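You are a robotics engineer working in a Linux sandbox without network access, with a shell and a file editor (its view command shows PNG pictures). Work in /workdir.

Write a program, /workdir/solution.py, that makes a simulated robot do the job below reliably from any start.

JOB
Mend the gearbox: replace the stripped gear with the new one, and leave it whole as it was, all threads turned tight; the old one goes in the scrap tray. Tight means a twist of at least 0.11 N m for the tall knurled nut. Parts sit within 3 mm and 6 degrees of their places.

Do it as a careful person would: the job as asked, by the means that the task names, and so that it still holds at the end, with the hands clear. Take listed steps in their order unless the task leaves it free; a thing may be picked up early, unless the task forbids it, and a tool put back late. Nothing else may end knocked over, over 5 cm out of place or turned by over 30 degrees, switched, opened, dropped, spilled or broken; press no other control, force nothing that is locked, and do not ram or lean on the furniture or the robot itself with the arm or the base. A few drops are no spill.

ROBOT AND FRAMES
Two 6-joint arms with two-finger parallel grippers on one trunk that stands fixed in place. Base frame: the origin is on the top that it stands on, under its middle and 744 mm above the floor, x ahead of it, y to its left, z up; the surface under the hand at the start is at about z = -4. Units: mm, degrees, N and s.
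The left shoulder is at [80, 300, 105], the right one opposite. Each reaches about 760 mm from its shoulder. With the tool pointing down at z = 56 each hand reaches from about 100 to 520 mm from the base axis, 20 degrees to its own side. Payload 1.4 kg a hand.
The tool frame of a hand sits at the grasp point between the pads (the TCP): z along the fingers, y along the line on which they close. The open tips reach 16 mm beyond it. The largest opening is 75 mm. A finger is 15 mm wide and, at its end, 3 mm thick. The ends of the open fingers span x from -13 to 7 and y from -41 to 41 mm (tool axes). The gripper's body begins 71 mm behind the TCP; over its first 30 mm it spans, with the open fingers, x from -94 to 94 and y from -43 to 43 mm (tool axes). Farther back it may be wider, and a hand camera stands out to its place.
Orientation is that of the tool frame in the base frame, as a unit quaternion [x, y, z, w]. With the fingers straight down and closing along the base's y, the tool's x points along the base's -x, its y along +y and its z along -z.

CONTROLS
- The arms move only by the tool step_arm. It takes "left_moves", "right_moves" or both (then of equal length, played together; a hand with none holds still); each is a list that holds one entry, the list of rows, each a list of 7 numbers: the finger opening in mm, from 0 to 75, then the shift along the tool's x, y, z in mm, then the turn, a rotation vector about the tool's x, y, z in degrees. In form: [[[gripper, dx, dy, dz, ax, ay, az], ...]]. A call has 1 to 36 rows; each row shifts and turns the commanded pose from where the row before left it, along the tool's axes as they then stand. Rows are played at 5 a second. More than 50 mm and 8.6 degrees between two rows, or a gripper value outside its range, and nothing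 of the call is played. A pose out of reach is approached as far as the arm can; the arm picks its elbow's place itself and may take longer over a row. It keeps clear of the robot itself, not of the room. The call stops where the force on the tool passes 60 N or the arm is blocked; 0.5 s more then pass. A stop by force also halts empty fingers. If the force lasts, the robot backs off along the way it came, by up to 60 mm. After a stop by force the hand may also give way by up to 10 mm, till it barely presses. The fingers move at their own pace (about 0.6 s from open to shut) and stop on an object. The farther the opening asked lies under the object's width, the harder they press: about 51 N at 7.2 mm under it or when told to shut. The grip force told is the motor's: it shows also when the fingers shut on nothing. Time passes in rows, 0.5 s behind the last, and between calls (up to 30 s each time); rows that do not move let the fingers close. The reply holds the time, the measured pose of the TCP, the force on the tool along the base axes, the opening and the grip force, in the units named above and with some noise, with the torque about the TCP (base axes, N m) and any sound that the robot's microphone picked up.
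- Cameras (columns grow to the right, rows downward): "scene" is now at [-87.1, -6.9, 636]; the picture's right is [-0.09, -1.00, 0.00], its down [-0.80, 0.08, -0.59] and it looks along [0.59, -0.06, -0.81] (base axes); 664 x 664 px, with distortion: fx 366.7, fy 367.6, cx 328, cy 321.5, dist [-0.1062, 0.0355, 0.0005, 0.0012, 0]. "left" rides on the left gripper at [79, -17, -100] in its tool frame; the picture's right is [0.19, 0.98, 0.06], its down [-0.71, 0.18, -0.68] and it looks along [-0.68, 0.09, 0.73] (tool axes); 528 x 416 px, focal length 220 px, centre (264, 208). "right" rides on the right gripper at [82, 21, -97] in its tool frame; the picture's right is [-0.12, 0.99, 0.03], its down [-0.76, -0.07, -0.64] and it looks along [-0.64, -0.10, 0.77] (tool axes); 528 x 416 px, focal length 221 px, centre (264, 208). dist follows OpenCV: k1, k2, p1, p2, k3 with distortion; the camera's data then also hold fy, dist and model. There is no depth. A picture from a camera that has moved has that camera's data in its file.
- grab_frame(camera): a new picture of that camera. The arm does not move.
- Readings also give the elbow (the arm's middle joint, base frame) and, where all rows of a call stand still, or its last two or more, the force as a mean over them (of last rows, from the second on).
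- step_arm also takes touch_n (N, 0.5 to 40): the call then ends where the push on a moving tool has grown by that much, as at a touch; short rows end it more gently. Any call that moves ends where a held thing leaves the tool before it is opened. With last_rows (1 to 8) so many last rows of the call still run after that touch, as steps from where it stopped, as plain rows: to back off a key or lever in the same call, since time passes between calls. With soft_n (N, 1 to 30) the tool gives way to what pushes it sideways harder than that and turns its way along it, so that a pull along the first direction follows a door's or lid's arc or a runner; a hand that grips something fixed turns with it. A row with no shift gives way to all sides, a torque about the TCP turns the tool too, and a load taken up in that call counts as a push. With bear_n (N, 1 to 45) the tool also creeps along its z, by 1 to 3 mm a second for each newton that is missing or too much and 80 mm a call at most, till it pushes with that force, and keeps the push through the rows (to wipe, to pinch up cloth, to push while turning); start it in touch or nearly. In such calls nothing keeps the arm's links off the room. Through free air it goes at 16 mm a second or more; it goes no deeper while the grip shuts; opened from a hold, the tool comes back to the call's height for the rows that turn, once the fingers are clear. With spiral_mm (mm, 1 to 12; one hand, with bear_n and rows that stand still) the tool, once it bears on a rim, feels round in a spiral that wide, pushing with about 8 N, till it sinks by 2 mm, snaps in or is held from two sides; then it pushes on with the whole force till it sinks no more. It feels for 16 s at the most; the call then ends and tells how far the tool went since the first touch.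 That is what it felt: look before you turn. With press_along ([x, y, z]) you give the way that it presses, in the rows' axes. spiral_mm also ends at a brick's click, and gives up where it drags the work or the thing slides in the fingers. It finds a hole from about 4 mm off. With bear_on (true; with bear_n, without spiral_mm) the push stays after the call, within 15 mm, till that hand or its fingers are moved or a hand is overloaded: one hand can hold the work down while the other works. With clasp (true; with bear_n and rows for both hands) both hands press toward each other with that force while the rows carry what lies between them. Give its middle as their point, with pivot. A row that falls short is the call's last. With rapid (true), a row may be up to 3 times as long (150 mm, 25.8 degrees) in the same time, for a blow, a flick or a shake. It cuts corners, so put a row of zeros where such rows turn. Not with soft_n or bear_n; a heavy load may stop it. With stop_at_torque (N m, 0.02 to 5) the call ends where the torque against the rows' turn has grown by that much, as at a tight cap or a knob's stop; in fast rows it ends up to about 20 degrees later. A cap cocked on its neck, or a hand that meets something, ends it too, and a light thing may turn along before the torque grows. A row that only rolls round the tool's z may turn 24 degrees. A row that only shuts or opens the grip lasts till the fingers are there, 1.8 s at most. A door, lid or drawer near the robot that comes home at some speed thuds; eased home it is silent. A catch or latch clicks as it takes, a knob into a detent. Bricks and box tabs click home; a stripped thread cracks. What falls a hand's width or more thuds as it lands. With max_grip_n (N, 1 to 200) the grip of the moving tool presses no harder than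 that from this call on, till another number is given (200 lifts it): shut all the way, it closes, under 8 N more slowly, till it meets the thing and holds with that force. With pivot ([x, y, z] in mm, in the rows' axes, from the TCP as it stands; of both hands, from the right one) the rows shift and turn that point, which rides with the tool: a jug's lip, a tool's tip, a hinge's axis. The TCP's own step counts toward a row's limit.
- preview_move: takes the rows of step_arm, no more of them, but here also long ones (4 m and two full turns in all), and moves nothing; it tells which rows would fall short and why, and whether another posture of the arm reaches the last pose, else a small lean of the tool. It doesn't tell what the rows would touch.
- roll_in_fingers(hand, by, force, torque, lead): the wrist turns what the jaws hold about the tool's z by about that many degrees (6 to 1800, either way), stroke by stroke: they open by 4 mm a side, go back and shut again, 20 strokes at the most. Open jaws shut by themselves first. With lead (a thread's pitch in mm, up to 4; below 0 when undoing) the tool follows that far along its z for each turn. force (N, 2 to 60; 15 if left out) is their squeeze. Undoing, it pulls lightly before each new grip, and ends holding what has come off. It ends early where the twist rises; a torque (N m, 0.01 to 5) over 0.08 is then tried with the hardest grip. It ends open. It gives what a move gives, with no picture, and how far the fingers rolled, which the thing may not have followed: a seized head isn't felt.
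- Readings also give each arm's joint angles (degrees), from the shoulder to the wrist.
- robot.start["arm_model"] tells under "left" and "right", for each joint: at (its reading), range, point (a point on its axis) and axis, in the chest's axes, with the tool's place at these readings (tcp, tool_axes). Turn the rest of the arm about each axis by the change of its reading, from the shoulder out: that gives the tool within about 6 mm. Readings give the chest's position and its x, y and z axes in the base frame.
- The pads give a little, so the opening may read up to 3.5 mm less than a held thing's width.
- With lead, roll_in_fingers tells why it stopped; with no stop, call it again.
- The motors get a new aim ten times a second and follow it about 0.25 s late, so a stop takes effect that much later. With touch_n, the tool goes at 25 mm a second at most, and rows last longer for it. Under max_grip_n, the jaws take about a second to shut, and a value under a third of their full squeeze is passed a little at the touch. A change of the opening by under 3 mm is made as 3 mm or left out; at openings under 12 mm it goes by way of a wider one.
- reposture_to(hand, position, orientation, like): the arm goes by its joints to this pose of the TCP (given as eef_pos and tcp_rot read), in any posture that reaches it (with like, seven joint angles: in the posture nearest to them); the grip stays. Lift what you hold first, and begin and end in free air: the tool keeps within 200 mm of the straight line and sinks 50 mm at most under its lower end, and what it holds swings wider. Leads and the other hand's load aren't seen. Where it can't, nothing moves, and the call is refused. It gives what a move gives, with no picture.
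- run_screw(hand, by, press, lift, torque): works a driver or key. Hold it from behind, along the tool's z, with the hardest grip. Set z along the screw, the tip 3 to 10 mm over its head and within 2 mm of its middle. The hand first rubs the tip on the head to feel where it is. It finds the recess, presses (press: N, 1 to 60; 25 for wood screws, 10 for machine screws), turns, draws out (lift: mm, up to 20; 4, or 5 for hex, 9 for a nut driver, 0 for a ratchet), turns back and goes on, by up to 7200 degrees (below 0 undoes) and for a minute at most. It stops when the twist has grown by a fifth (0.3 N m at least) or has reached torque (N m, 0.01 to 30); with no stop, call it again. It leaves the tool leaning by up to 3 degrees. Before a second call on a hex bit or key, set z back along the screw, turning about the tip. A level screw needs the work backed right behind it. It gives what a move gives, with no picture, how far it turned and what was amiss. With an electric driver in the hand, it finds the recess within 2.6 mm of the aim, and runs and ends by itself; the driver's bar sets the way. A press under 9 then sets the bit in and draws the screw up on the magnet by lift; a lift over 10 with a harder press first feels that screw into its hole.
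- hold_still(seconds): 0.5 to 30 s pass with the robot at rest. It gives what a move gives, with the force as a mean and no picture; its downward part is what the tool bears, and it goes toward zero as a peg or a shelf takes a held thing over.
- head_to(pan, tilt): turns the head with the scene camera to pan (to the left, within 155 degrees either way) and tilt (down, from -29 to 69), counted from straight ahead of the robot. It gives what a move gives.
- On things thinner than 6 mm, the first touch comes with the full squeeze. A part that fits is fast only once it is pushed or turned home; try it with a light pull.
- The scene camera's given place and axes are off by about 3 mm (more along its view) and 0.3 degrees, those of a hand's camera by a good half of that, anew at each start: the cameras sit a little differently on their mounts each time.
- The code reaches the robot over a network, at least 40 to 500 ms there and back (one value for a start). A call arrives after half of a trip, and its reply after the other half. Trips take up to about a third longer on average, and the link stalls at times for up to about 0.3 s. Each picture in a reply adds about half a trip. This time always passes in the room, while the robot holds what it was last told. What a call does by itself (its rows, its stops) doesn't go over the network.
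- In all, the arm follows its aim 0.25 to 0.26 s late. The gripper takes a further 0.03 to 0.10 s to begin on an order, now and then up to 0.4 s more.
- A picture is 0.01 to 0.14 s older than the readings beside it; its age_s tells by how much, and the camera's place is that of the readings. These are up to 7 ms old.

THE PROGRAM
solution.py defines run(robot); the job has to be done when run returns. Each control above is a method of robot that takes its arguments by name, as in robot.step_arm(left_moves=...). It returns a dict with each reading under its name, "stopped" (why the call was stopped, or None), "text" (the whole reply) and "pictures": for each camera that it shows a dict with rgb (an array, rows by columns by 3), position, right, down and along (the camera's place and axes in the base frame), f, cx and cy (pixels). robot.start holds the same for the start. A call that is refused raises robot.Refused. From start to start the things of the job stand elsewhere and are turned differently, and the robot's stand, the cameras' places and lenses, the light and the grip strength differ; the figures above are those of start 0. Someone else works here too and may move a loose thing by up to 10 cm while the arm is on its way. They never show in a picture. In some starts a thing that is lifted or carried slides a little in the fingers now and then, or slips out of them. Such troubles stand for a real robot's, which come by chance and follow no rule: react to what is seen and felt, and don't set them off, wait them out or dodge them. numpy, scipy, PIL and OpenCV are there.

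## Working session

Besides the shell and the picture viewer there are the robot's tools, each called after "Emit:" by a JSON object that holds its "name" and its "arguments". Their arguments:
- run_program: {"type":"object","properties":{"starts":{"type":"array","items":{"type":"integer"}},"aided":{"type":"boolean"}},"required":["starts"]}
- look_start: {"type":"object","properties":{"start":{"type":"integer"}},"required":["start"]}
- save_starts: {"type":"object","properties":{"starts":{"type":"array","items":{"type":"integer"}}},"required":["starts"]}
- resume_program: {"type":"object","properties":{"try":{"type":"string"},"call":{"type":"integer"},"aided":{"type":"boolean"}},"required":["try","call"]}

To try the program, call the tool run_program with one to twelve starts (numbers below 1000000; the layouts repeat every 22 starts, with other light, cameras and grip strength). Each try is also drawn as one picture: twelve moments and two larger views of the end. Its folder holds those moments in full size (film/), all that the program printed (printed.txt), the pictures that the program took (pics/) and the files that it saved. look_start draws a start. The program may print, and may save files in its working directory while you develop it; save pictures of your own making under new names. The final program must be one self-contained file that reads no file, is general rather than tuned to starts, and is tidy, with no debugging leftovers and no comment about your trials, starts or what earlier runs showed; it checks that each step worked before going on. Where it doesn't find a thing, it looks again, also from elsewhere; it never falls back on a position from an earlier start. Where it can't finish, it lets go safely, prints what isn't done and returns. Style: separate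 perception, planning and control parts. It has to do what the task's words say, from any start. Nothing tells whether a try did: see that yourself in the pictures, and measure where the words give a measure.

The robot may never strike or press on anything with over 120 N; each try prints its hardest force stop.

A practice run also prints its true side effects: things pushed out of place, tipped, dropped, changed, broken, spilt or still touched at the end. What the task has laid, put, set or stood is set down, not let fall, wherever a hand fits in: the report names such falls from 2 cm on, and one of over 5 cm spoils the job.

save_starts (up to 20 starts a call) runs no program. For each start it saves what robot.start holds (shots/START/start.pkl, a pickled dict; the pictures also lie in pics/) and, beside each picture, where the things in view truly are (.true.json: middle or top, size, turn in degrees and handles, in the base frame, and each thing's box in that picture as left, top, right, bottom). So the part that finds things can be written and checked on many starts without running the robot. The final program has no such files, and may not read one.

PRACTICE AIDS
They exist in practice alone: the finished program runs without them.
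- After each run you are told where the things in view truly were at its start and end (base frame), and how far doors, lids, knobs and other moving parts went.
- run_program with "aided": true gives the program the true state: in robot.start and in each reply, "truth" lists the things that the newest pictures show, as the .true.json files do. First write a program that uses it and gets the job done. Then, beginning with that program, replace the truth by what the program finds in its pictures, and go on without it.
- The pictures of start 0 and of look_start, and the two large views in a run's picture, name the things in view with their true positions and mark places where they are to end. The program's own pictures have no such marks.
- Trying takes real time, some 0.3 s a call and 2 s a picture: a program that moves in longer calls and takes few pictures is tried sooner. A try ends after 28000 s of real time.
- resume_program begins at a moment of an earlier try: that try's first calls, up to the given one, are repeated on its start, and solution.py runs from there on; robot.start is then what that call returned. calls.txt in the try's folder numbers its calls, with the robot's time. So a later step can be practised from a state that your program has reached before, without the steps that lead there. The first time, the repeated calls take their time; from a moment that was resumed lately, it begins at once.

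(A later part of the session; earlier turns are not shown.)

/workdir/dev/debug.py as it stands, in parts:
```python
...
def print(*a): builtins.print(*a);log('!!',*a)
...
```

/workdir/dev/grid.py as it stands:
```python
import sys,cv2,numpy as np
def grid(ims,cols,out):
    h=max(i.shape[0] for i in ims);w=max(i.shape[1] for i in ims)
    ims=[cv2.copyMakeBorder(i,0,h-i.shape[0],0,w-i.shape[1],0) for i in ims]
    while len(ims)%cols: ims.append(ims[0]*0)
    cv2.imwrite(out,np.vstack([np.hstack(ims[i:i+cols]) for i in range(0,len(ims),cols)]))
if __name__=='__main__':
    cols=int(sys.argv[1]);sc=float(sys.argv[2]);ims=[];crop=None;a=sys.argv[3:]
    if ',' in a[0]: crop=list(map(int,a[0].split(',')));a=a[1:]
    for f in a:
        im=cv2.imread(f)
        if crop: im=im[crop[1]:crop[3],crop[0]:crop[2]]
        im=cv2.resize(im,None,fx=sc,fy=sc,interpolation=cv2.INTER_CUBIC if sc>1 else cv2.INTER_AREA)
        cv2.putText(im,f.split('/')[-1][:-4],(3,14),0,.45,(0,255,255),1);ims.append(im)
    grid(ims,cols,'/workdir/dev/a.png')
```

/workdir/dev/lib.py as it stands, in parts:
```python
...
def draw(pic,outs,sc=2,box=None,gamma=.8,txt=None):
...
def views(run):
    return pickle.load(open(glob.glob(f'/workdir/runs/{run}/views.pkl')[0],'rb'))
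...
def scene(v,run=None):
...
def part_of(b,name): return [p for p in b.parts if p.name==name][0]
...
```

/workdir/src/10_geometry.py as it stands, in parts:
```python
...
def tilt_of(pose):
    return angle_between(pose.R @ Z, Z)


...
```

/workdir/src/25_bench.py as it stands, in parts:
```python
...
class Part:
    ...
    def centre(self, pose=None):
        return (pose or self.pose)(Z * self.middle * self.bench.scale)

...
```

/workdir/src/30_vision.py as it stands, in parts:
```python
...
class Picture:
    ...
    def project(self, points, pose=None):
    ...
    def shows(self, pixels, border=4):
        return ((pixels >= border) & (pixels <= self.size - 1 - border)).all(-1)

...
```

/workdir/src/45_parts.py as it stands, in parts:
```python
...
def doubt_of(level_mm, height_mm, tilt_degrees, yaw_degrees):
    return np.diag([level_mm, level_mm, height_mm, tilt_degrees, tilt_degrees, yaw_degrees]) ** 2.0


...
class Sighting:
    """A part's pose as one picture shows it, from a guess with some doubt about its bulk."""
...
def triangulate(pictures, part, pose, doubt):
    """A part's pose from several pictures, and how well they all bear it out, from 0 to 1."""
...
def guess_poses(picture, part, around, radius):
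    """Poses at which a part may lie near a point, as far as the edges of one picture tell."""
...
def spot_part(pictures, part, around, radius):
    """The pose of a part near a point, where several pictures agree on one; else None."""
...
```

```bash
cd /workdir/runs; g(){ echo == $1; sed -n "/FAULT now $2/,\$p" 019_start$1/log.txt | grep -v " look \|sight\|recover\|_let_go\|lower\|confirm" | head -$3 | sed 's/  */ /g' | cut -c1-130; }; g 37 outer 12; g 40 inner 14; g 17 strip 32; g 9 strip 12; grep -n "FAULT now" 019_start36/log.txt | cut -c1-150
```

```text
== 37
 564 826s FAULT now outer nut held [ 187.8 -114.3 54.9] tilt 0 | true-est [-10. 20.1 -46.9] tilt 90
 564 826s !! Trouble: the held thing left the tool.
 567 831s fit outer nut
 579 850s look_round [154.4 -69.1 5. ] 3 
 588 862s look_round [232.4 113.8 91.1] 3 
 597 875s look_round [152.2 166.7 20. ] 3 
 606 889s look_round [241.5 14.2 20. ] 3 
 615 902s look_round [337. 123.4 20. ] 3 
 624 914s look_round [325.1 252.9 20. ] 3 
 631 926s !! Trouble: there is no clear way for the left hand.
 633 930s fit outer nut
 644 945s look_round [154.1 -70.1 5. ] 3 
== 40
 174 242s FAULT now inner nut held [-237.6 -19.3 42.8] tilt 0 | true-est [ 23.7 12.4 -35.8] tilt 90
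 174 242s !! Trouble: the held thing left the tool.
 177 245s take_off inner nut
 189 256s look_round [310.2 303.3 5. ] 3 
 204 270s look_round [308.6 300.8 9.6] 5 cpu 1.0
 204 270s _measure inner nut loose [-215. -9. 7.5] tilt 90 | true-est [ 1.1 2.1 -0.5] tilt 90 cpu 1.5
 204 270s find inner nut loose [-215. -9. 7.5] tilt 90 | true-est [ 1.1 2.1 -0.5] tilt 90 cpu 5.3
 204 270s park inner nut
 207 270s grasp left lean 102 world 12 roll 105 at [305. 313.7 2.4] 
 218 287s take inner nut held [-215.7 -9.6 20.1] tilt 90 | true-est [-0.2 1.7 -0.1] tilt 90 w 14.0 
 219 287s parking [312.1 343.5 2.3] tilt 90 roll 7 
 221 292s check_hold inner nut held [-252.2 -18.9 24.1] tilt 93 | true-est [-0.4 3. -2.1] tilt 91 place [-10.3 0.1 6.4] 
 230 301s _stand inner nut lost [-253.3 -19. 10.3] tilt 90 | true-est [ 2.7 4.2 -3.3] tilt 90 w 28.1 
 242 312s look_round [305.1 342.1 5. ] 3 
== 17
== 9
 273 411s FAULT now stripped gear held [ 35.3 10.6 116.1] tilt 3 | true-est [-49.1 -4. -49.1] tilt 121
 273 411s !! Trouble: the held thing left the tool.
 276 415s scrap stripped gear
 288 429s look_round [303.7 70.6 87.5] 3 
 303 444s look_round [309.5 89.8 83.5] 5 cpu 1.4
 303 444s _measure stripped gear loose [-13.4 6.1 67.4] tilt 120 | true-est [-0.4 0.5 -0.4] tilt 121 cpu 1.8
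 303 444s find stripped gear loose [-13.4 6.1 67.4] tilt 120 | true-est [-0.4 0.5 -0.4] tilt 121 cpu 5.8
 304 444s grasp right lean 81 world 39 roll 47 at [308.8 92.6 67.9] 
 315 459s grasp right lean 81 world 39 roll 47 at [308.8 92.6 67.9] 
 323 471s take stripped gear held [-12. 6.3 78.6] tilt 119 | true-est [-0.9 1.4 1.4] tilt 118 w 32.8 
 323 471s take stripped gear held [-12. 6.3 78.6] tilt 119 | true-est [-0.9 1.4 1.4] tilt 118 w 32.8 cpu 7.7
 323 471s park stripped gear
23:  98  183s    FAULT now outer nut held [ 95.3 -40.   58.3] tilt 0 | true-est [-18.8 -11.7 -51.3] tilt 90
180: 454  751s   FAULT now inner nut held [-56.1  65.9 118.5] tilt 0 | true-est [  -2.1   16.2 -111.5] tilt 90
```

```bash
cd /workdir/dev; cat > t8.py <<'E'
from lib import *
ims=[]
for arg in sys.argv[1:]:
    run,name,n,pt=arg.split(':');V=views(run);pt=np.array(eval(pt),float)
    I=[i for i,v in enumerate(V) if v['n']<=int(n)][-3:]
    _,B=scene(V[I[-1]],run);P=part_of(B,name);pics=[scene(V[i])[0] for i in I]
    T=min([np.array(t['centre']) for i in I for t in V[i]['truth'] if name.split()[-1] in t['name']],key=lambda c:np.linalg.norm(c-pt))
    pose=spot_part(pics,P,pt,110);print(run,T,pose and (P.centre(pose),tilt_of(pose)))
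    for k,pic in enumerate(pics):
        G=guess_poses(pic,P,pt,110);g=min(G,key=lambda g:np.linalg.norm(P.centre(g)-T));print([(round(np.linalg.norm(P.centre(g)-T)),round(tilt_of(g))) for g in G])
        s=Sighting(pic,P,g,doubt_of(3,2,2,8));c=pic.project(T);h=45
        print(triangulate(pics[k:]+pics[:k],P,g,doubt_of(3,2,2,8))[1])
        if pic.shows(c): ims.append(draw(pic,[s.outline],3,(c[0]-h,c[1]-h,c[0]+h,c[1]+h),txt='%d %.2f %s %d'%(I[k],s.agreement,s.good,len(s.outline))))
grid(ims,3,'a.png')
E
python t8.py "019_start37:outer nut:579:(154,-69,5)" "019_start40:inner nut:242:(305,342,5)"
```

```text
019_start37 [154. -72.   4.] None
[(3, 90), (3, 90), (101, 90), (102, 90), (2, 90), (101, 90), (98, 90), (98, 90), (99, 90)]
0.5975308641975309
[(2, 90), (2, 90), (4, 90), (101, 90), (108, 90), (108, 90), (108, 90), (101, 90), (101, 90)]
0.5919753086419753
[(2, 90), (2, 90), (2, 90), (89, 90), (77, 90), (107, 90), (101, 90), (74, 90), (100, 90)]
0.5475308641975308
019_start40 [298. 341.   5.] (array([302.79, 337.26,   2.26]), 88.39930494505117)
[(8, 90), (90, 90), (8, 90), (99, 90), (94, 90), (7, 90), (87, 90), (100, 90), (99, 90)]
0.66775090353072
[(8, 90), (8, 90), (8, 0), (108, 90), (90, 90), (97, 90), (97, 90), (108, 90), (90, 90)]
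0.0
[(9, 90), (9, 90), (9, 90), (126, 90), (128, 90), (87, 90), (102, 90), (118, 90), (102, 90)]
0.0
```

View /workdir/dev/a.png

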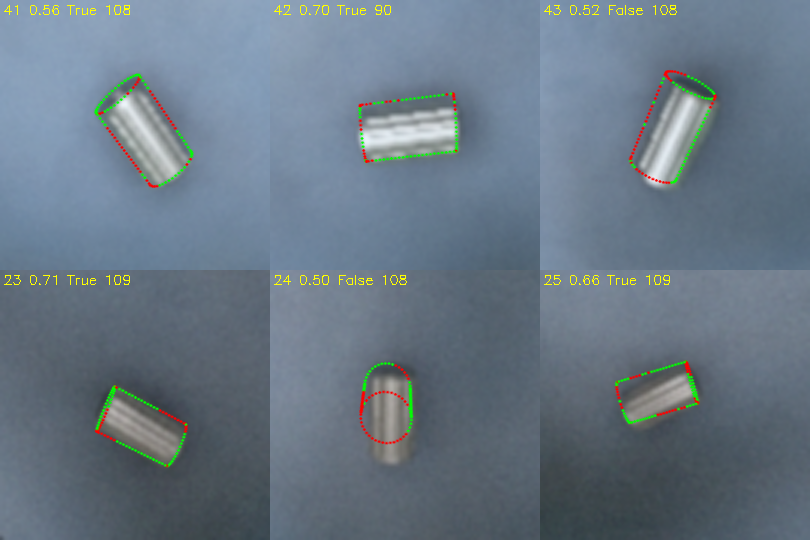

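```bash
cd /workdir && wc -l src/* && cat build.sh && cat src/60_planning.py
```

```text
  255 src/10_geometry.py
   74 src/20_models.py
  150 src/25_bench.py
  235 src/30_vision.py
  125 src/40_survey.py
  127 src/45_parts.py
  132 src/50_kinematics.py
   46 src/55_tracking.py
  329 src/60_planning.py
  189 src/70_arm.py
  163 src/75_scout.py
  271 src/80_skills.py
   38 src/90_job.py
 2134 total
#!/bin/bash
# usage: build.sh [extra files]
cd /workdir; python - "$@" <<'P'
import glob,sys
open('solution.py','w').write('\n\n'.join(open(f).read() for f in sorted(glob.glob('src/*.py')))+''.join(open(f).read() for f in sys.argv[1:]))
P
python -m pyflakes solution.py 2>/dev/null; python -c "import ast;ast.parse(open('/workdir/solution.py').read())"; wc -l solution.py
# =====================================================================================
# Planning
# =====================================================================================
# A grip is the tool's pose in a part's frame. Its lean is about the line on which the
# fingers close, so the pads stay flat on the part. A roll counts from the way to the arm's base.

DOWN = np.diag([1.0, -1, -1])
WIDE_OPEN, SPARE_OPENING = 75, 13
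ROLLS = range(-119, 120, 17)  # out of step with the knurls, over which the twist ripples
SQUARE = 25   # a grip that leans no more than this will do to fit a part
DETOUR = 20   # the cost of having to put a part down on its way
SIDEWAYS = 360  # the arms hide what lies beyond them, so the hands stay within this y


def grip_on(part, azimuth, lean):
    R = turn(Z * azimuth) @ DOWN @ turn(Y * lean)
    return Pose(R, part.handle(R @ Z)[0] * part.bench.scale - R @ Z * (TIP - PAD))


def lean_of(tool):
    return angle_between(tool.R @ Z, -Z)


def width_in(part, grip):
    by_the_ends = abs(grip.R[2, 1]) > 0.7
    return (2 * part.middle if by_the_ends else part.handle(grip.R @ Z)[1]) * part.bench.scale


def opening_for(part, grip):
    return round(width_in(part, grip) + SPARE_OPENING)


def roll_of(arm, tool):
    return wrap(heading(tool.R @ Y) + 90 - heading(arm.chain.base - tool.p))


def spins(part, pose):
    """All the ways of having a part at a pose that look alike."""
    return [pose @ upright((0, 0, 0), yaw) for yaw in (range(0, 360, 20) if part.round else [0])]


def penalty(value, least, ample):
    return np.inf if value < least else 2 * (max(ample - value, 0) / (ample - least)) ** 2


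def stretch(arm, point):
    """The price of working far out, where an arm is less sure."""
    return np.clip((level_distance(point, arm.chain.base) - 440) / 20, 0, 5)


def cheapest(options, cost_of, allowed, patience=40):
    """The allowed option whose price plus its cost is lowest, or None; from (price, option) pairs."""
    least, best = np.inf, None
    for price, option in sorted(options, key=lambda entry: entry[0]):
        patience -= least < DETOUR
        if price + 0.1 > least or patience < 0:
            break
        total = price + cost_of(option)
        if total < least and allowed(option):
            least, best = total, option
    return best


def eased_joints(arm, tool, near=None):
    """Joint angles for a pose; where the wrist falls short of it, the fingers lean outward."""
    outward = np.cross(level(heading(tool.p - arm.chain.base)), Z)
    for _ in range(16):
        joints = arm.estimate.joints_for(tool, near)
        excess = 10 if joints is None else joints[3] - (arm.chain.high[3] - 2)
        if excess < 0.2:
            break
        tool = tool.nudged(np.r_[0, 0, 0, outward * excess * 0.6])
    return joints


class Planner:
    """Chooses hands, grips, places and ways that the arms reach and that keep clear of things."""

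    def __init__(self, bench, arms):
        self.bench, self.arms = bench, arms

    def _clearances(self, arm, joints, opening, without):
        """Gaps of the fingers and of the hand behind them, and the hand's gap to the robot."""
        bench, tool = self.bench, arm.estimate.true_tool(joints)
        tips, hand = Body(fingers(opening), tool), Body(PALM + CAMERA_AND_WRIST, tool)
        things = bench.things(without)
        gaps = [min(body.hull[:, 2].min() - bench.table + spare,
                    *(body.gap_to(thing) for thing in things))
                for body, spare in ((tips, 3), (hand, 3))]
        idle = next(Body(fingers(WIDE_OPEN) + hand.shapes, other.rest)
                    for other in self.arms if other is not arm)
        shoulder, elbow, wrist = arm.chain.forward(joints)[1][1:4]
        upper_arm, forearm = np.linspace(shoulder, elbow, 12), np.linspace(elbow, wrist, 12)
        own = min(np.linalg.norm(hand.hull - upper_arm[:, None], axis=2).min() - 40,
                  bench.stand.distance(forearm).min() - 40,
                  SIDEWAYS - abs(tool.p[1]),
                  tips.gap_to(bench.stand) + 15,
                  hand.gap_to(bench.stand),
                  hand.gap_to(idle, 70) - 30)
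        return *gaps, own

    def _from_strange(self, tool):
        """The hand's gap to things of unknown shape, which like the leaflet may lean back."""
        points = Body(PALM + CAMERA_AND_WRIST, tool).hull
        setback = 0.32 * (points[:, 2:] - self.bench.table) * unit(points * [1, 1, 0])
        return self.bench.floor_plan.from_strange(points - setback).min()

    def strain(self, arm, tool, opening, without=None, rise=0.0):
        """How awkward a pose is, from which the hand is to rise straight; infinite if impossible."""
        if not 120 < level_distance(tool.p, arm.chain.base) < 640:
            return np.inf
        joints = arm.estimate.joints_for(tool)
        room = arm.chain.room(joints)
        if rise and room > 0:
            raised = arm.estimate.joints_for(tool.shifted(Z * rise), joints)
            room = min(room, arm.chain.room(raised))
        if room < 2.5:
            return np.inf
        tips, hand, own = self._clearances(arm, joints, opening, without)
        return (penalty(room, 2.5, 10) + penalty(tips, 0.5, 3) + 2 * penalty(hand, 3, 18)
                + 2 * penalty(own, 3, 28) + 4 * penalty(self._from_strange(tool), -5, 25))

    def placing(self, arm, part, grip, target, rise=0.0):
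        """The best way for a part in this grip to be at a target, or None."""
        if lean_of(grip) > SQUARE + 8:
            return None
        options = [(abs(roll_of(arm, pose @ grip)) / 200, pose) for pose in spins(part, target)]
        return cheapest(
            [option for option in options if option[0] < 0.62],
            lambda pose: self.strain(arm, pose @ grip, opening_for(part, grip), part, rise),
            lambda pose: arm.admits(pose @ grip), patience=4)

    def _grips(self, part, pose):
        """Grips on a part at this pose that come from above, with the fingers closing level."""
        down, grips = pose.R.T @ -Z, []
        stands = tilt_of(pose) < 12
        for spin in range(0, 360, 20 if part.round else 180):
            azimuth = spin + (heading(down) if part.round else 0)
            ahead = grip_on(part, azimuth, 0).R.T @ down
            plumb = np.degrees(np.arctan2(ahead[0], ahead[2]))
            if abs(ahead[1]) < (0.25 if part.round else 0.65):
                leans = range(-40, 41, 8) if stands else plumb + np.arange(-39, 40, 3)
                grips += [grip_on(part, azimuth, lean) for lean in leans]
        if isinstance(part, Nut) and abs(down[2]) < 0.3:
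            grips += [grip_on(part, heading(down) + slant, 90) @ upright((0, 0, 0), roll)
                      for slant in range(-30, 31, 10) for roll in (-90, 90)]
        return grips

    def _tilted(self, grip, tilt):
        """The attitude that tilts a part so far the way that makes the tool lean less."""
        return turn(unit(np.cross(grip.R @ Z, -Z)) * tilt)

    def _standing_tilt(self, part, grip):
        """The least tilt at which the part can be let go to stand upright, or None."""
        hand = Body(PALM + CAMERA_AND_WRIST, grip).hull
        for tilt in np.linspace(0, part.topples, 5):
            if part.resting(self._tilted(grip, tilt), np.zeros(3))(hand)[:, 2].min() > 2.5:
                return tilt
        return None

    def grasp(self, part, target, active, rise=0.0):
        """The arm and the grip that bring a part to a target, or else to the table on its way."""
        pose, detours = part.pose, {}

        def cost(option):
            arm, grip = option
            lift = part.pin + 4 if part.state == SEATED else 0
            strain = self.strain(arm, pose @ grip, opening_for(part, grip), part, lift)
            if strain == np.inf or target is None or lean_of(grip) > SQUARE:
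                return strain
            kind = arm.side, round(grip.R[2, 0], 2), part.round or grip.R[1, 1] > 0
            if kind not in detours:
                placed = self.placing(arm, part, grip, target, rise)
                detours[kind] = DETOUR if placed is None else self.strain(
                    arm, placed @ grip, opening_for(part, grip), part, rise)
            return strain + detours[kind]

        options = []
        unfit = {arm: 2 * (arm is not active) + stretch(arm, pose.p) + stretch(arm, (target or pose).p)
                 for arm in self.arms}
        for grip in self._grips(part, pose):
            price = lean_of(grip) / 10
            if lean_of(grip) > SQUARE:
                price += DETOUR * (3 if self._standing_tilt(part, grip) is None else 1)
            for arm in self.arms:
                roll = abs(roll_of(arm, pose @ grip))
                if roll < 135:
                    options.append((price + roll / 200 + unfit[arm], (arm, grip)))
        return cheapest(options, cost, lambda option: option[0].admits(pose @ option[1]))

    def _free_spots(self, part, radius, arms, taken):
        """Spots on bare table that these arms reach, each with its price."""
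        bench = self.bench
        spots = table_grid(15, bench.table).reshape(-1, 3)
        spots = spots[bench.floor_plan.bare_round(spots) > radius]
        room = bench.floor_plan.bare_round(spots)
        for body in bench.things(part)[1:] + taken:
            room = np.minimum(room, body.distance(spots + 2 * Z) - 15)
        price = level_distance(spots, part.centre()) / 80 + np.maximum(radius + 25 - room, 0) / 20
        usable = (room > radius) & (spots[:, 0] > arms[0].chain.base[0])
        for arm in arms:
            reach = level_distance(spots, arm.chain.base)
            usable &= (reach > 195) & (reach < 440)
            price += (np.maximum(np.abs(reach - 310) - 70, 0) / 35) ** 2
        order = np.flatnonzero(usable)[np.argsort(price[usable])][:60]
        return list(zip(price[order], spots[order]))

    def parking(self, arm, part, grip, next_arm):
        """A pose at which to let go of a part on the table, for the next arm to take it from."""
        bench, taken = self.bench, []
        if part is not bench.lid and bench.lid.state == SEATED and bench.old_gear.state == SEATED:
            lid = bench.lid
            taken = [lid.body(lid.resting(lid.pose.R, spot))
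                     for _, spot in self._free_spots(lid, lid.radius, [arm], [])[:1]]
        tilt = self._standing_tilt(part, grip)
        stands = tilt is not None
        if not stands:
            tilt = max(part.rests[1], lean_of(grip) - 32)
        opening, options = opening_for(part, grip), []
        radius = part.radius + (15 if part.round else 0) + (15 if tilt else 0)
        attitudes = [part.resting(turn(Z * yaw) @ self._tilted(grip, tilt), np.zeros(3))
                     for yaw in heading(part.pose.R @ X) + np.arange(0, 360, 30)]
        for price, spot in self._free_spots(part, radius, [arm, next_arm], taken):
            for attitude in attitudes:
                roll = abs(roll_of(arm, attitude.shifted(spot) @ grip))
                if roll < 125:
                    options.append((price + roll / 150, attitude.shifted(spot)))

        def cost(pose):
            strain = self.strain(arm, pose @ grip, opening, part)
            if stands or tilt > part.rests[1] or strain == np.inf:
                return strain
            return strain + min([DETOUR] + [
                self.strain(next_arm, pose @ other, opening, part)
                for other in self._grips(part, pose)
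                if lean_of(other) < tilt - 27 and self._standing_tilt(part, other) is not None])

        return cheapest(options, cost, lambda pose: arm.admits(pose @ grip))

    def stance(self, nut, active):
        """The arm and a run of grips, turning anticlockwise, with which to turn a nut."""
        best = 60, None
        for arm in sorted(self.arms, key=lambda arm: arm is not active):
            home = heading(nut.seat.inv(arm.chain.base))
            for lean in (0, -6, -12, -18):
                price, run = 5 * abs(lean) + 80 * (arm is not active), []
                if ROLLS[-1] - ROLLS[0] + 120 - price <= best[0]:
                    break
                for roll in ROLLS:
                    grip = grip_on(nut, home + roll, lean)
                    strain = self.strain(arm, nut.seat @ grip, opening_for(nut, grip), nut, nut.pin)
                    run = run + [grip] if strain < 6 else []
                    merit = (len(run) - 1) * ROLLS.step + 120 - price
                    if len(run) > 4 and merit > best[0]:
                        best = merit, (arm, run)
        return best[1]

    def nearer_arm(self, point, active):
        """The arm to work at a point: the active one, unless the other is much better placed."""
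        def awkwardness(arm):
            reach = level_distance(point, arm.chain.base)
            return max(reach - 430, 160 - reach, 0) + 15 * (arm is not active)
        return min(self.arms, key=awkwardness)

    def lookouts(self, arm, point, height, count):
        """Poses of the open hand that look at a point from different sides, in a handy order."""
        def cost(pose):
            joints = eased_joints(arm, pose)
            if arm.chain.room(joints) < 1:
                return np.inf
            tool = arm.estimate.true_tool(joints)
            camera = tool @ arm.estimate.mount()
            screens = self.bench.frame, Body(fingers(WIDE_OPEN) + PALM, tool)
            sees = angle_between(camera.R @ Z, point - camera.p) < 36 and not any(
                body.hides(camera.p, point[None], 3)[0] for body in screens)
            clear = sees and min(self._clearances(arm, joints, WIDE_OPEN, None)) > arm.margin
            return 0 if clear and self._from_strange(tool) > 12 else np.inf

        home, found = heading(arm.chain.base - point), {}
        above = point + level(home) * max(level_distance(point, arm.chain.base) - 430, 0)
        shifts = [np.zeros(3)] + [level(way) * far for far in (35, 70) for way in range(0, 360, 60)]
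        for roll in (60, -60, 0, 100, -100, 30, -30):
            R = turn(Z * (home + roll)) @ DOWN
            pose = cheapest([(rise + np.linalg.norm(shift),
                              Pose(R, above + shift + Z * (height + rise) - 10 * R @ X))
                             for rise in (0, 25, 55, 95) for shift in shifts], cost, arm.admits)
            if pose is not None:
                found[roll] = arm.estimate.true_tool(eased_joints(arm, pose))
            if len(found) == count:
                break
        return [found[roll] for roll in sorted(found, reverse=bool(roll_of(arm, arm.aim) > 0))]

    def route(self, arm, goal):
        """Joint angles that lead to a pose: up, across as low as is safe, and down."""
        bench, load, start = self.bench, self.bench.load_of(arm), arm.aim

        def lowest(tool):
            bodies = [Body(fingers(arm.opening) + PALM + CAMERA_AND_WRIST, tool)]
            bodies += [load.body(tool @ load.place)] if load else []
            return min(body.hull[:, 2].min() for body in bodies) - bench.table

        def ascent(tool, height):
            rise = max(height - lowest(tool), 0)
            return [eased_joints(arm, tool.shifted(Z * z))
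                    for z in np.linspace(0, rise, int(np.ceil(rise / 16)) + 1)]

        def clearance(joints):
            gaps = list(self._clearances(arm, joints, arm.opening, None))
            tool = arm.estimate.true_tool(joints)
            if load:
                body = load.body(tool @ load.place)
                gaps += [body.gap_to(thing) for thing in bench.things() + [bench.stand]]
            return min(*gaps, max(self._from_strange(tool), 1))

        best = -np.inf, None
        near = level_distance(start.p, goal.p) < 30
        for height in (0 if near else 42, 75, 105, 120, 140, 170):
            up, down = ascent(start, height), ascent(goal, height)[::-1]
            if min(arm.chain.room(joints) for joints in up + down) < -3:
                continue
            count = int(np.abs((down[0] - up[-1]) / [4, 4, 4, 6, 6, 14]).max()) + 1
            across = list(np.linspace(up[-1], down[0], count + 1))
            gaps = [clearance(joints) for joints in across]
            gap = min(gaps) if np.argmin(gaps) else max(gaps[0], 1)
            if gap > best[0] + 1:
                best = gap, up[1:] + across[1:] + down[1:] + down[-1:]
            if gap > arm.margin:
                break
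        return best[1] if best[0] > 0 else None
```

```bash
cd /workdir && cat src/70_arm.py src/75_scout.py
```

```text
# =====================================================================================
# Control: the arms
# =====================================================================================


class Trouble(Exception):
    """A step did not work out."""


class OutOfReach(Trouble):
    """The robot kept an arm from going where it was told."""


class Link:
    """Passes calls to the robot and its readings to the arms."""

    def __init__(self, robot):
        self.robot = robot
        self.arms = [Arm(self, side, robot.start) for side in ("left", "right")]
        self.call("hold_still", seconds=1)
        for arm in self.arms:
            arm.start_afresh()

    def call(self, name, **arguments):
        try:
            reply = getattr(self.robot, name)(**arguments)
        except self.robot.Refused as refusal:
            raise Trouble(f"the robot refused: {refusal}") from refusal
        if "left_eef_pos" in reply:
            for arm in self.arms:
                arm.take(reply)
        return reply

    def picture(self, camera):
        return Picture(self.call("grab_frame", camera=camera)["pictures"][camera])


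class Arm:
    """Moves a hand by its true poses, through soft joints that stick."""

    STIFFNESS = np.array([70, 65, 70, 10, 9, 10.0])  # N m a radian
    STICKING = np.array([0.17, 0.22, 0.15, 0.14, 0.2, 0.24])  # degrees

    def __init__(self, link, side, start):
        self.link, self.side = link, side
        chest = Pose(np.array(start["chest axes"]).T, start["chest position"])
        self.chain = Chain(start["arm_model"][side], chest)
        self.estimate = HandEstimate(self.chain, None)
        self.joints = self.chain.rest
        self.take(start)
        self.estimate.given_mount = self.read.inv @ Picture(start["pictures"][side]).pose
        self.calibrated, self.fixes = False, 0
        self.opening = WIDE_OPEN
        self.start_afresh()
        self._rest = eased_joints(self, self.tool.shifted([-80, 0, 110]))

    def take(self, reply):
        def reading(name):
            return reply[f"{self.side}_{name}"]
        self.read = Pose(Rotation.from_quat(reading("tcp_rot")).as_matrix(), reading("eef_pos"))
        coarse = np.array(reading("joint angles"), float)[Chain.USED]
        joints = self.chain.inverse(self.read, coarse)
        self._note(coarse if joints is None else joints)
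        self.width, self.torque = reading("width"), np.array(reading("wrist_torque"))

    def take_camera(self, camera):
        """A picture's own data tell where the motors had got to by then."""
        joints = self.chain.inverse(camera @ self.estimate.given_mount.inv, self.joints)
        if joints is not None:
            self._note(joints)

    def _note(self, joints):
        self.estimate.moved(joints - self.joints)
        self.joints = joints

    def start_afresh(self):
        """Take it that the robot's command is now where the hand stands."""
        self.command, self.target, self.lead, self.rests = self.read, self.joints, np.zeros(6), 0

    @property
    def tool(self):
        return self.estimate.true_tool(self.joints)

    @property
    def aim(self):
        return self.estimate.true_tool(self.target)

    @property
    def rest(self):
        """Where the hand waits, clear of the work."""
        return self.estimate.true_tool(self._rest)

    @property
    def margin(self):
        """The gap to keep from things in passing."""
        return 10 if self.calibrated else 28

    def _row(self, start, end):
        step = start.inv @ end
        return [float(value) for value in (self.opening, *step.p, *turn_vector(step.R))]

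    def admits(self, tool):
        """Whether the robot, which keeps clear of its own body, lets the hand work at a pose."""
        inward = level(heading(self.chain.base - tool.p)) - Z
        path = np.linspace(self.target, eased_joints(self, tool.shifted(3 * inward)), 7)
        poses = [self.command] + [self.chain.forward(joints)[0] for joints in path[1:]]
        rows = list(map(self._row, poses, poses[1:]))
        text = self.link.call("preview_move", **{f"{self.side}_moves": [rows]})["text"]
        return f"{len(rows)} (" not in text or "robot's body" not in text

    def _play(self, commands, **options):
        """Play a row for each commanded pose, or several where it lies far off."""
        poses = [self.command]
        for command in commands:
            start, change = poses[-1], poses[-1].change_to(command)
            count = int(max(np.linalg.norm(change[:3]) / 48, np.linalg.norm(change[3:]) / 25)) + 1
            poses += [start.nudged(change * (k + 1) / count) for k in range(count)]
        rows, self.command = list(map(self._row, poses, poses[1:])), poses[-1]
        for first in range(0, len(rows), 36):
            part = rows[first:first + 36]
            quick = {"rapid": True} if max(np.linalg.norm(r[4:]) for r in part) > 8.5 else {}
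            reply = self.link.call("step_arm", **{f"{self.side}_moves": [part]}, **quick, **options)
            if reply["stopped"]:
                self.start_afresh()
                raise Trouble(f"the {self.side} hand stopped: {reply['stopped']}")
            if "out of reach" in reply["text"]:
                self.start_afresh()
                raise OutOfReach(f"the {self.side} hand fell short of its aim")

    def follow(self, path, push=0.0, free=True):
        """Go through these joint angles, pressing down with push (N).

        In free air, where the hand comes to rest shows where its command truly lies."""
        commands, before = [], self.joints
        slack, backlash = self.estimate.slack, self.estimate.BACKLASH
        for joints in path:
            slack = np.clip(slack - 4 * (joints - before), -backlash, backlash)
            self.lead = np.clip(self.lead + 4 * (joints - before), -self.STICKING, self.STICKING)
            self.target = joints + self.estimate.slack - slack
            levers = np.degrees(self.chain.slopes(joints)[1][2]) / 1000
            aimed = self.target + self.lead - np.degrees(levers * push / self.STIFFNESS)
            aimed = np.clip(aimed, self.chain.low + 0.6, self.chain.high - 0.6)
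            commands.append(self.chain.forward(aimed)[0])
            before = joints
        self._play(commands)
        if free:
            self.rests += 1
            miss = self.chain.forward(self.target)[0].change_to(self.read)
            self.command = self.command.nudged(miss * max(1 / self.rests, 0.3))

    def go_through(self, poses, **how):
        path = [self.target]
        for pose in poses:
            path.append(eased_joints(self, pose, path[-1]))
            if self.chain.room(path[-1]) < -3:
                raise Trouble(f"the {self.side} hand doesn't reach where it has to go")
        self.follow(path[1:], **how)

    def move(self, goal, step=6.0, **how):
        """Go straight to a pose, by rows of that many mm."""
        start = self.aim
        change = start.change_to(goal)
        count = int(max(np.linalg.norm(change[:3]) / step, np.linalg.norm(change[3:]) / 8)) + 1
        self.go_through([start.nudged(change * (k + 1) / count) for k in range(count)], **how)

    def settle(self, goal, within=0.45, tries=7):
        """Come to rest closely on a pose in free air."""
        for _ in range(tries):
            miss = self.tool.change_to(goal)
            if np.linalg.norm(miss * [1, 1, 0.5, 0.4, 0.4, 0.3]) < within:
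                break
            self.move(goal)

    def lower(self, goal, lag):
        """Sink to a pose and on, till the hand lags so far; returns how high above it that is."""
        for height in np.arange((self.aim.p - goal.p)[2] - 3, -18, -3):
            self.move(goal.shifted(Z * height), step=1.6, free=False)
            if (self.tool.p - self.aim.p)[2] > lag:
                break
        return (self.tool.p - goal.p)[2]

    def relax(self):
        """Stop pressing on what the hand touches."""
        self.follow([self.joints], free=False)

    def grip(self, opening):
        if opening != self.opening:
            self.opening = opening
            self._play([self.command] * 2, max_grip_n=200)
# =====================================================================================
# Control: getting about and looking
# =====================================================================================


def head_pictures(link):
    """Pictures of the head's camera: as it stands, then turned to other sides."""
    yield link.picture("scene")
    for pan, tilt in ((0, 60), (30, 55), (-30, 55)):
        link.call("head_to", pan=pan, tilt=tilt)
        yield link.picture("scene")


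def survey(link):
    """The bench, as the head's camera finds it with the hands out of the way."""
    for arm in link.arms:
        arm.move(arm.rest, step=16)
    for picture in head_pictures(link):
        gearbox = find_gearbox(picture)
        if gearbox:
            bench = Bench(*gearbox)
            bench.tray = find_tray(picture, bench.table)
            if bench.tray:
                bench.floor_plan = FloorPlan(picture, bench.table, bench.things() + [bench.stand])
                return bench
    raise Trouble("the gearbox or the scrap tray isn't to be seen")


class Scout:
    """Takes one hand at a time over the bench, and keeps what is known of both up to date."""

    def __init__(self, link, bench, planner):
        self.link, self.bench, self.planner = link, bench, planner
        self.arm = min(link.arms, key=lambda arm: level_distance(arm.chain.base, bench.gearbox.p))
        size = self.arm.estimate.SIZE
        self.arm.estimate.covariance[size, size] = 1.5 ** 2

    def travel(self, goal):
        path = self.planner.route(self.arm, goal)
        if path is None:
            raise Trouble(f"there is no clear way for the {self.arm.side} hand")
        self.arm.follow(path)

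    def withdraw(self):
        if np.linalg.norm(self.arm.aim.change_to(self.arm.rest)) > 5:
            self.travel(self.arm.rest)

    def use(self, arm):
        """Make an arm the working one; the first time, find where its hand truly is."""
        if arm is not self.arm:
            self.withdraw()
            self.arm = arm
        top = self.bench.lid.seat(Z * LID_TOP)
        for height in (60, 90, 130):
            if not arm.calibrated:
                for lookout in self.planner.lookouts(arm, top, height, 3):
                    self.travel(lookout)
                    self.look()
                arm.calibrated = arm.fixes >= 3
        if not arm.calibrated:
            raise Trouble(f"the {arm.side} hand's camera doesn't find the gearbox")

    def look(self):
        """A picture from the working hand, which also corrects the hand's pose."""
        arm = self.arm
        picture = self.link.picture(arm.side)
        arm.take_camera(picture.pose)
        if arm.width > WIDE_OPEN - 3:
            calibrate_mount(picture, arm.estimate, arm.width)
        picture.hands = [Body(fingers(hand.width) + PALM, hand.tool) for hand in self.link.arms]
        arm.fixes += track_gearbox(picture, arm.estimate, arm.joints, self.bench)
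        picture.hands = [body.at(hand.tool) for body, hand in zip(picture.hands, self.link.arms)]
        picture.pose = arm.tool @ arm.estimate.mount()
        return picture

    def look_round(self, point, height, count):
        """Pictures of a point from several sides."""
        self.use(self.planner.nearer_arm(point, self.arm))
        pictures = []
        for lookout in self.planner.lookouts(self.arm, point, height, count):
            self.travel(lookout)
            self.arm.grip(WIDE_OPEN)
            pictures.append(self.look())
        return pictures

    def find_tray(self):
        self.withdraw()
        for picture in head_pictures(self.link):
            tray = find_tray(picture, self.bench.table)
            if tray:
                self.bench.tray = tray
                return
        raise Trouble("the scrap tray isn't to be seen")

    def _hints(self, part):
        """Points near which to look for a part: what the head sees, then all round the gearbox."""
        bench = self.bench
        self.withdraw()
        picture = self.link.picture("scene")
        bench.tray = find_tray(picture, bench.table) or bench.tray
        specks = FloorPlan(picture, bench.table, bench.things() + [bench.stand]).specks(part)
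        specks = [speck + 10 * Z for speck in specks if -60 < speck[0] < 600
                  and abs(speck[1]) < SIDEWAYS]
        yield from specks[:2]
        yield bench.lid.seat(Z * LID_TOP)
        yield from specks[2:5]
        yield from bench.gearbox([(-60, -75, 25), (100, 0, 25), (0, 105, 25), (-130, 105, 25),
                                  (-180, -75, 25)])
        yield bench.tray.pose(Z * TRAY_RIM)
        yield from table_grid(130, bench.table + 10, (110, 380), (-130, 140)).reshape(-1, 3)

    def find(self, part):
        """Search for a part, and measure from close by how it lies."""
        for point in self._hints(part):
            pose = spot_part(self.look_round(point, 85, 3), part, point, 110)
            if pose is not None and self._measure(part, pose):
                return
        raise Trouble(f"the {part.name} isn't to be found")

    def _measure(self, part, pose):
        top = np.r_[part.centre(pose)[:2], part.body(pose).hull[:, 2].max()]
        pictures = self.look_round(top, 35, 3 if tilt_of(pose) < 12 else 5)
        pose, merit = triangulate(pictures, part, pose, doubt_of(2, 2, 4, 4))
        if merit < 0.6:
            return False
        if isinstance(part, Nut) and sum(signs_of_bore(one, part, pose) for one in pictures) < 0:
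            pose = pose @ about(part.centre(Pose()), np.r_[0, 0, 0, 180 * X])
        elif not part.round and (pose.R @ X) @ (part.pose.R @ X) < 0:
            pose = pose @ upright((0, 0, 0), 180)
        if tilt_of(pose) < 6:
            pose = about(part.centre(pose), np.r_[0, 0, 0, turn_vector(swing(pose.R @ Z, Z))]) @ pose
        height = part.body(pose).hull[:, 2].min() - self.bench.table
        if abs(height) < 7:
            pose = pose.shifted(-Z * height / 2)
        pose = triangulate(pictures, part, pose, doubt_of(1, 0.1, 0.1, 1))[0]
        part.put(SEATED if part.is_on_its_pin(pose) else LOOSE, pose)
        return True

    def confirm(self, part, doubt):
        """See a part where it is thought to lie, if need be from other sides; returns its pose."""
        seen = Sighting(self.look(), part, part.pose, doubt)
        if seen.good:
            return seen.pose
        pictures = self.look_round(part.centre() + 20 * Z, 35, 3)
        pose, merit = triangulate(pictures, part, part.pose, doubt)
        if merit < 0.5:
            part.lose()
            raise Trouble(f"the {part.name} isn't where it should be")
        return pose

    def check_hold(self, part, slide=3.0):
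        """Feel that a part is still held, and see whether it has slid in the fingers."""
        arm = self.arm
        if arm.width < width_in(part, part.place.inv) - 6:
            raise Trouble(f"the {part.name} is no longer between the fingers")
        picture = self.look()
        axes = np.kron(np.eye(2), arm.tool.R)
        doubt = axes @ np.diag([3, 0.3, slide, 0.5, 4, 0.5]) ** 2 @ axes.T
        as_taken = Sighting(picture, part, part.pose, doubt_of(0.1, 0.1, 0.1, 0.1), tries=0)
        seen = Sighting(picture, part, part.pose, doubt)
        if seen.good and seen.agreement > as_taken.agreement + 0.12:
            part.put(HELD, seen.pose, arm)
        return picture
```

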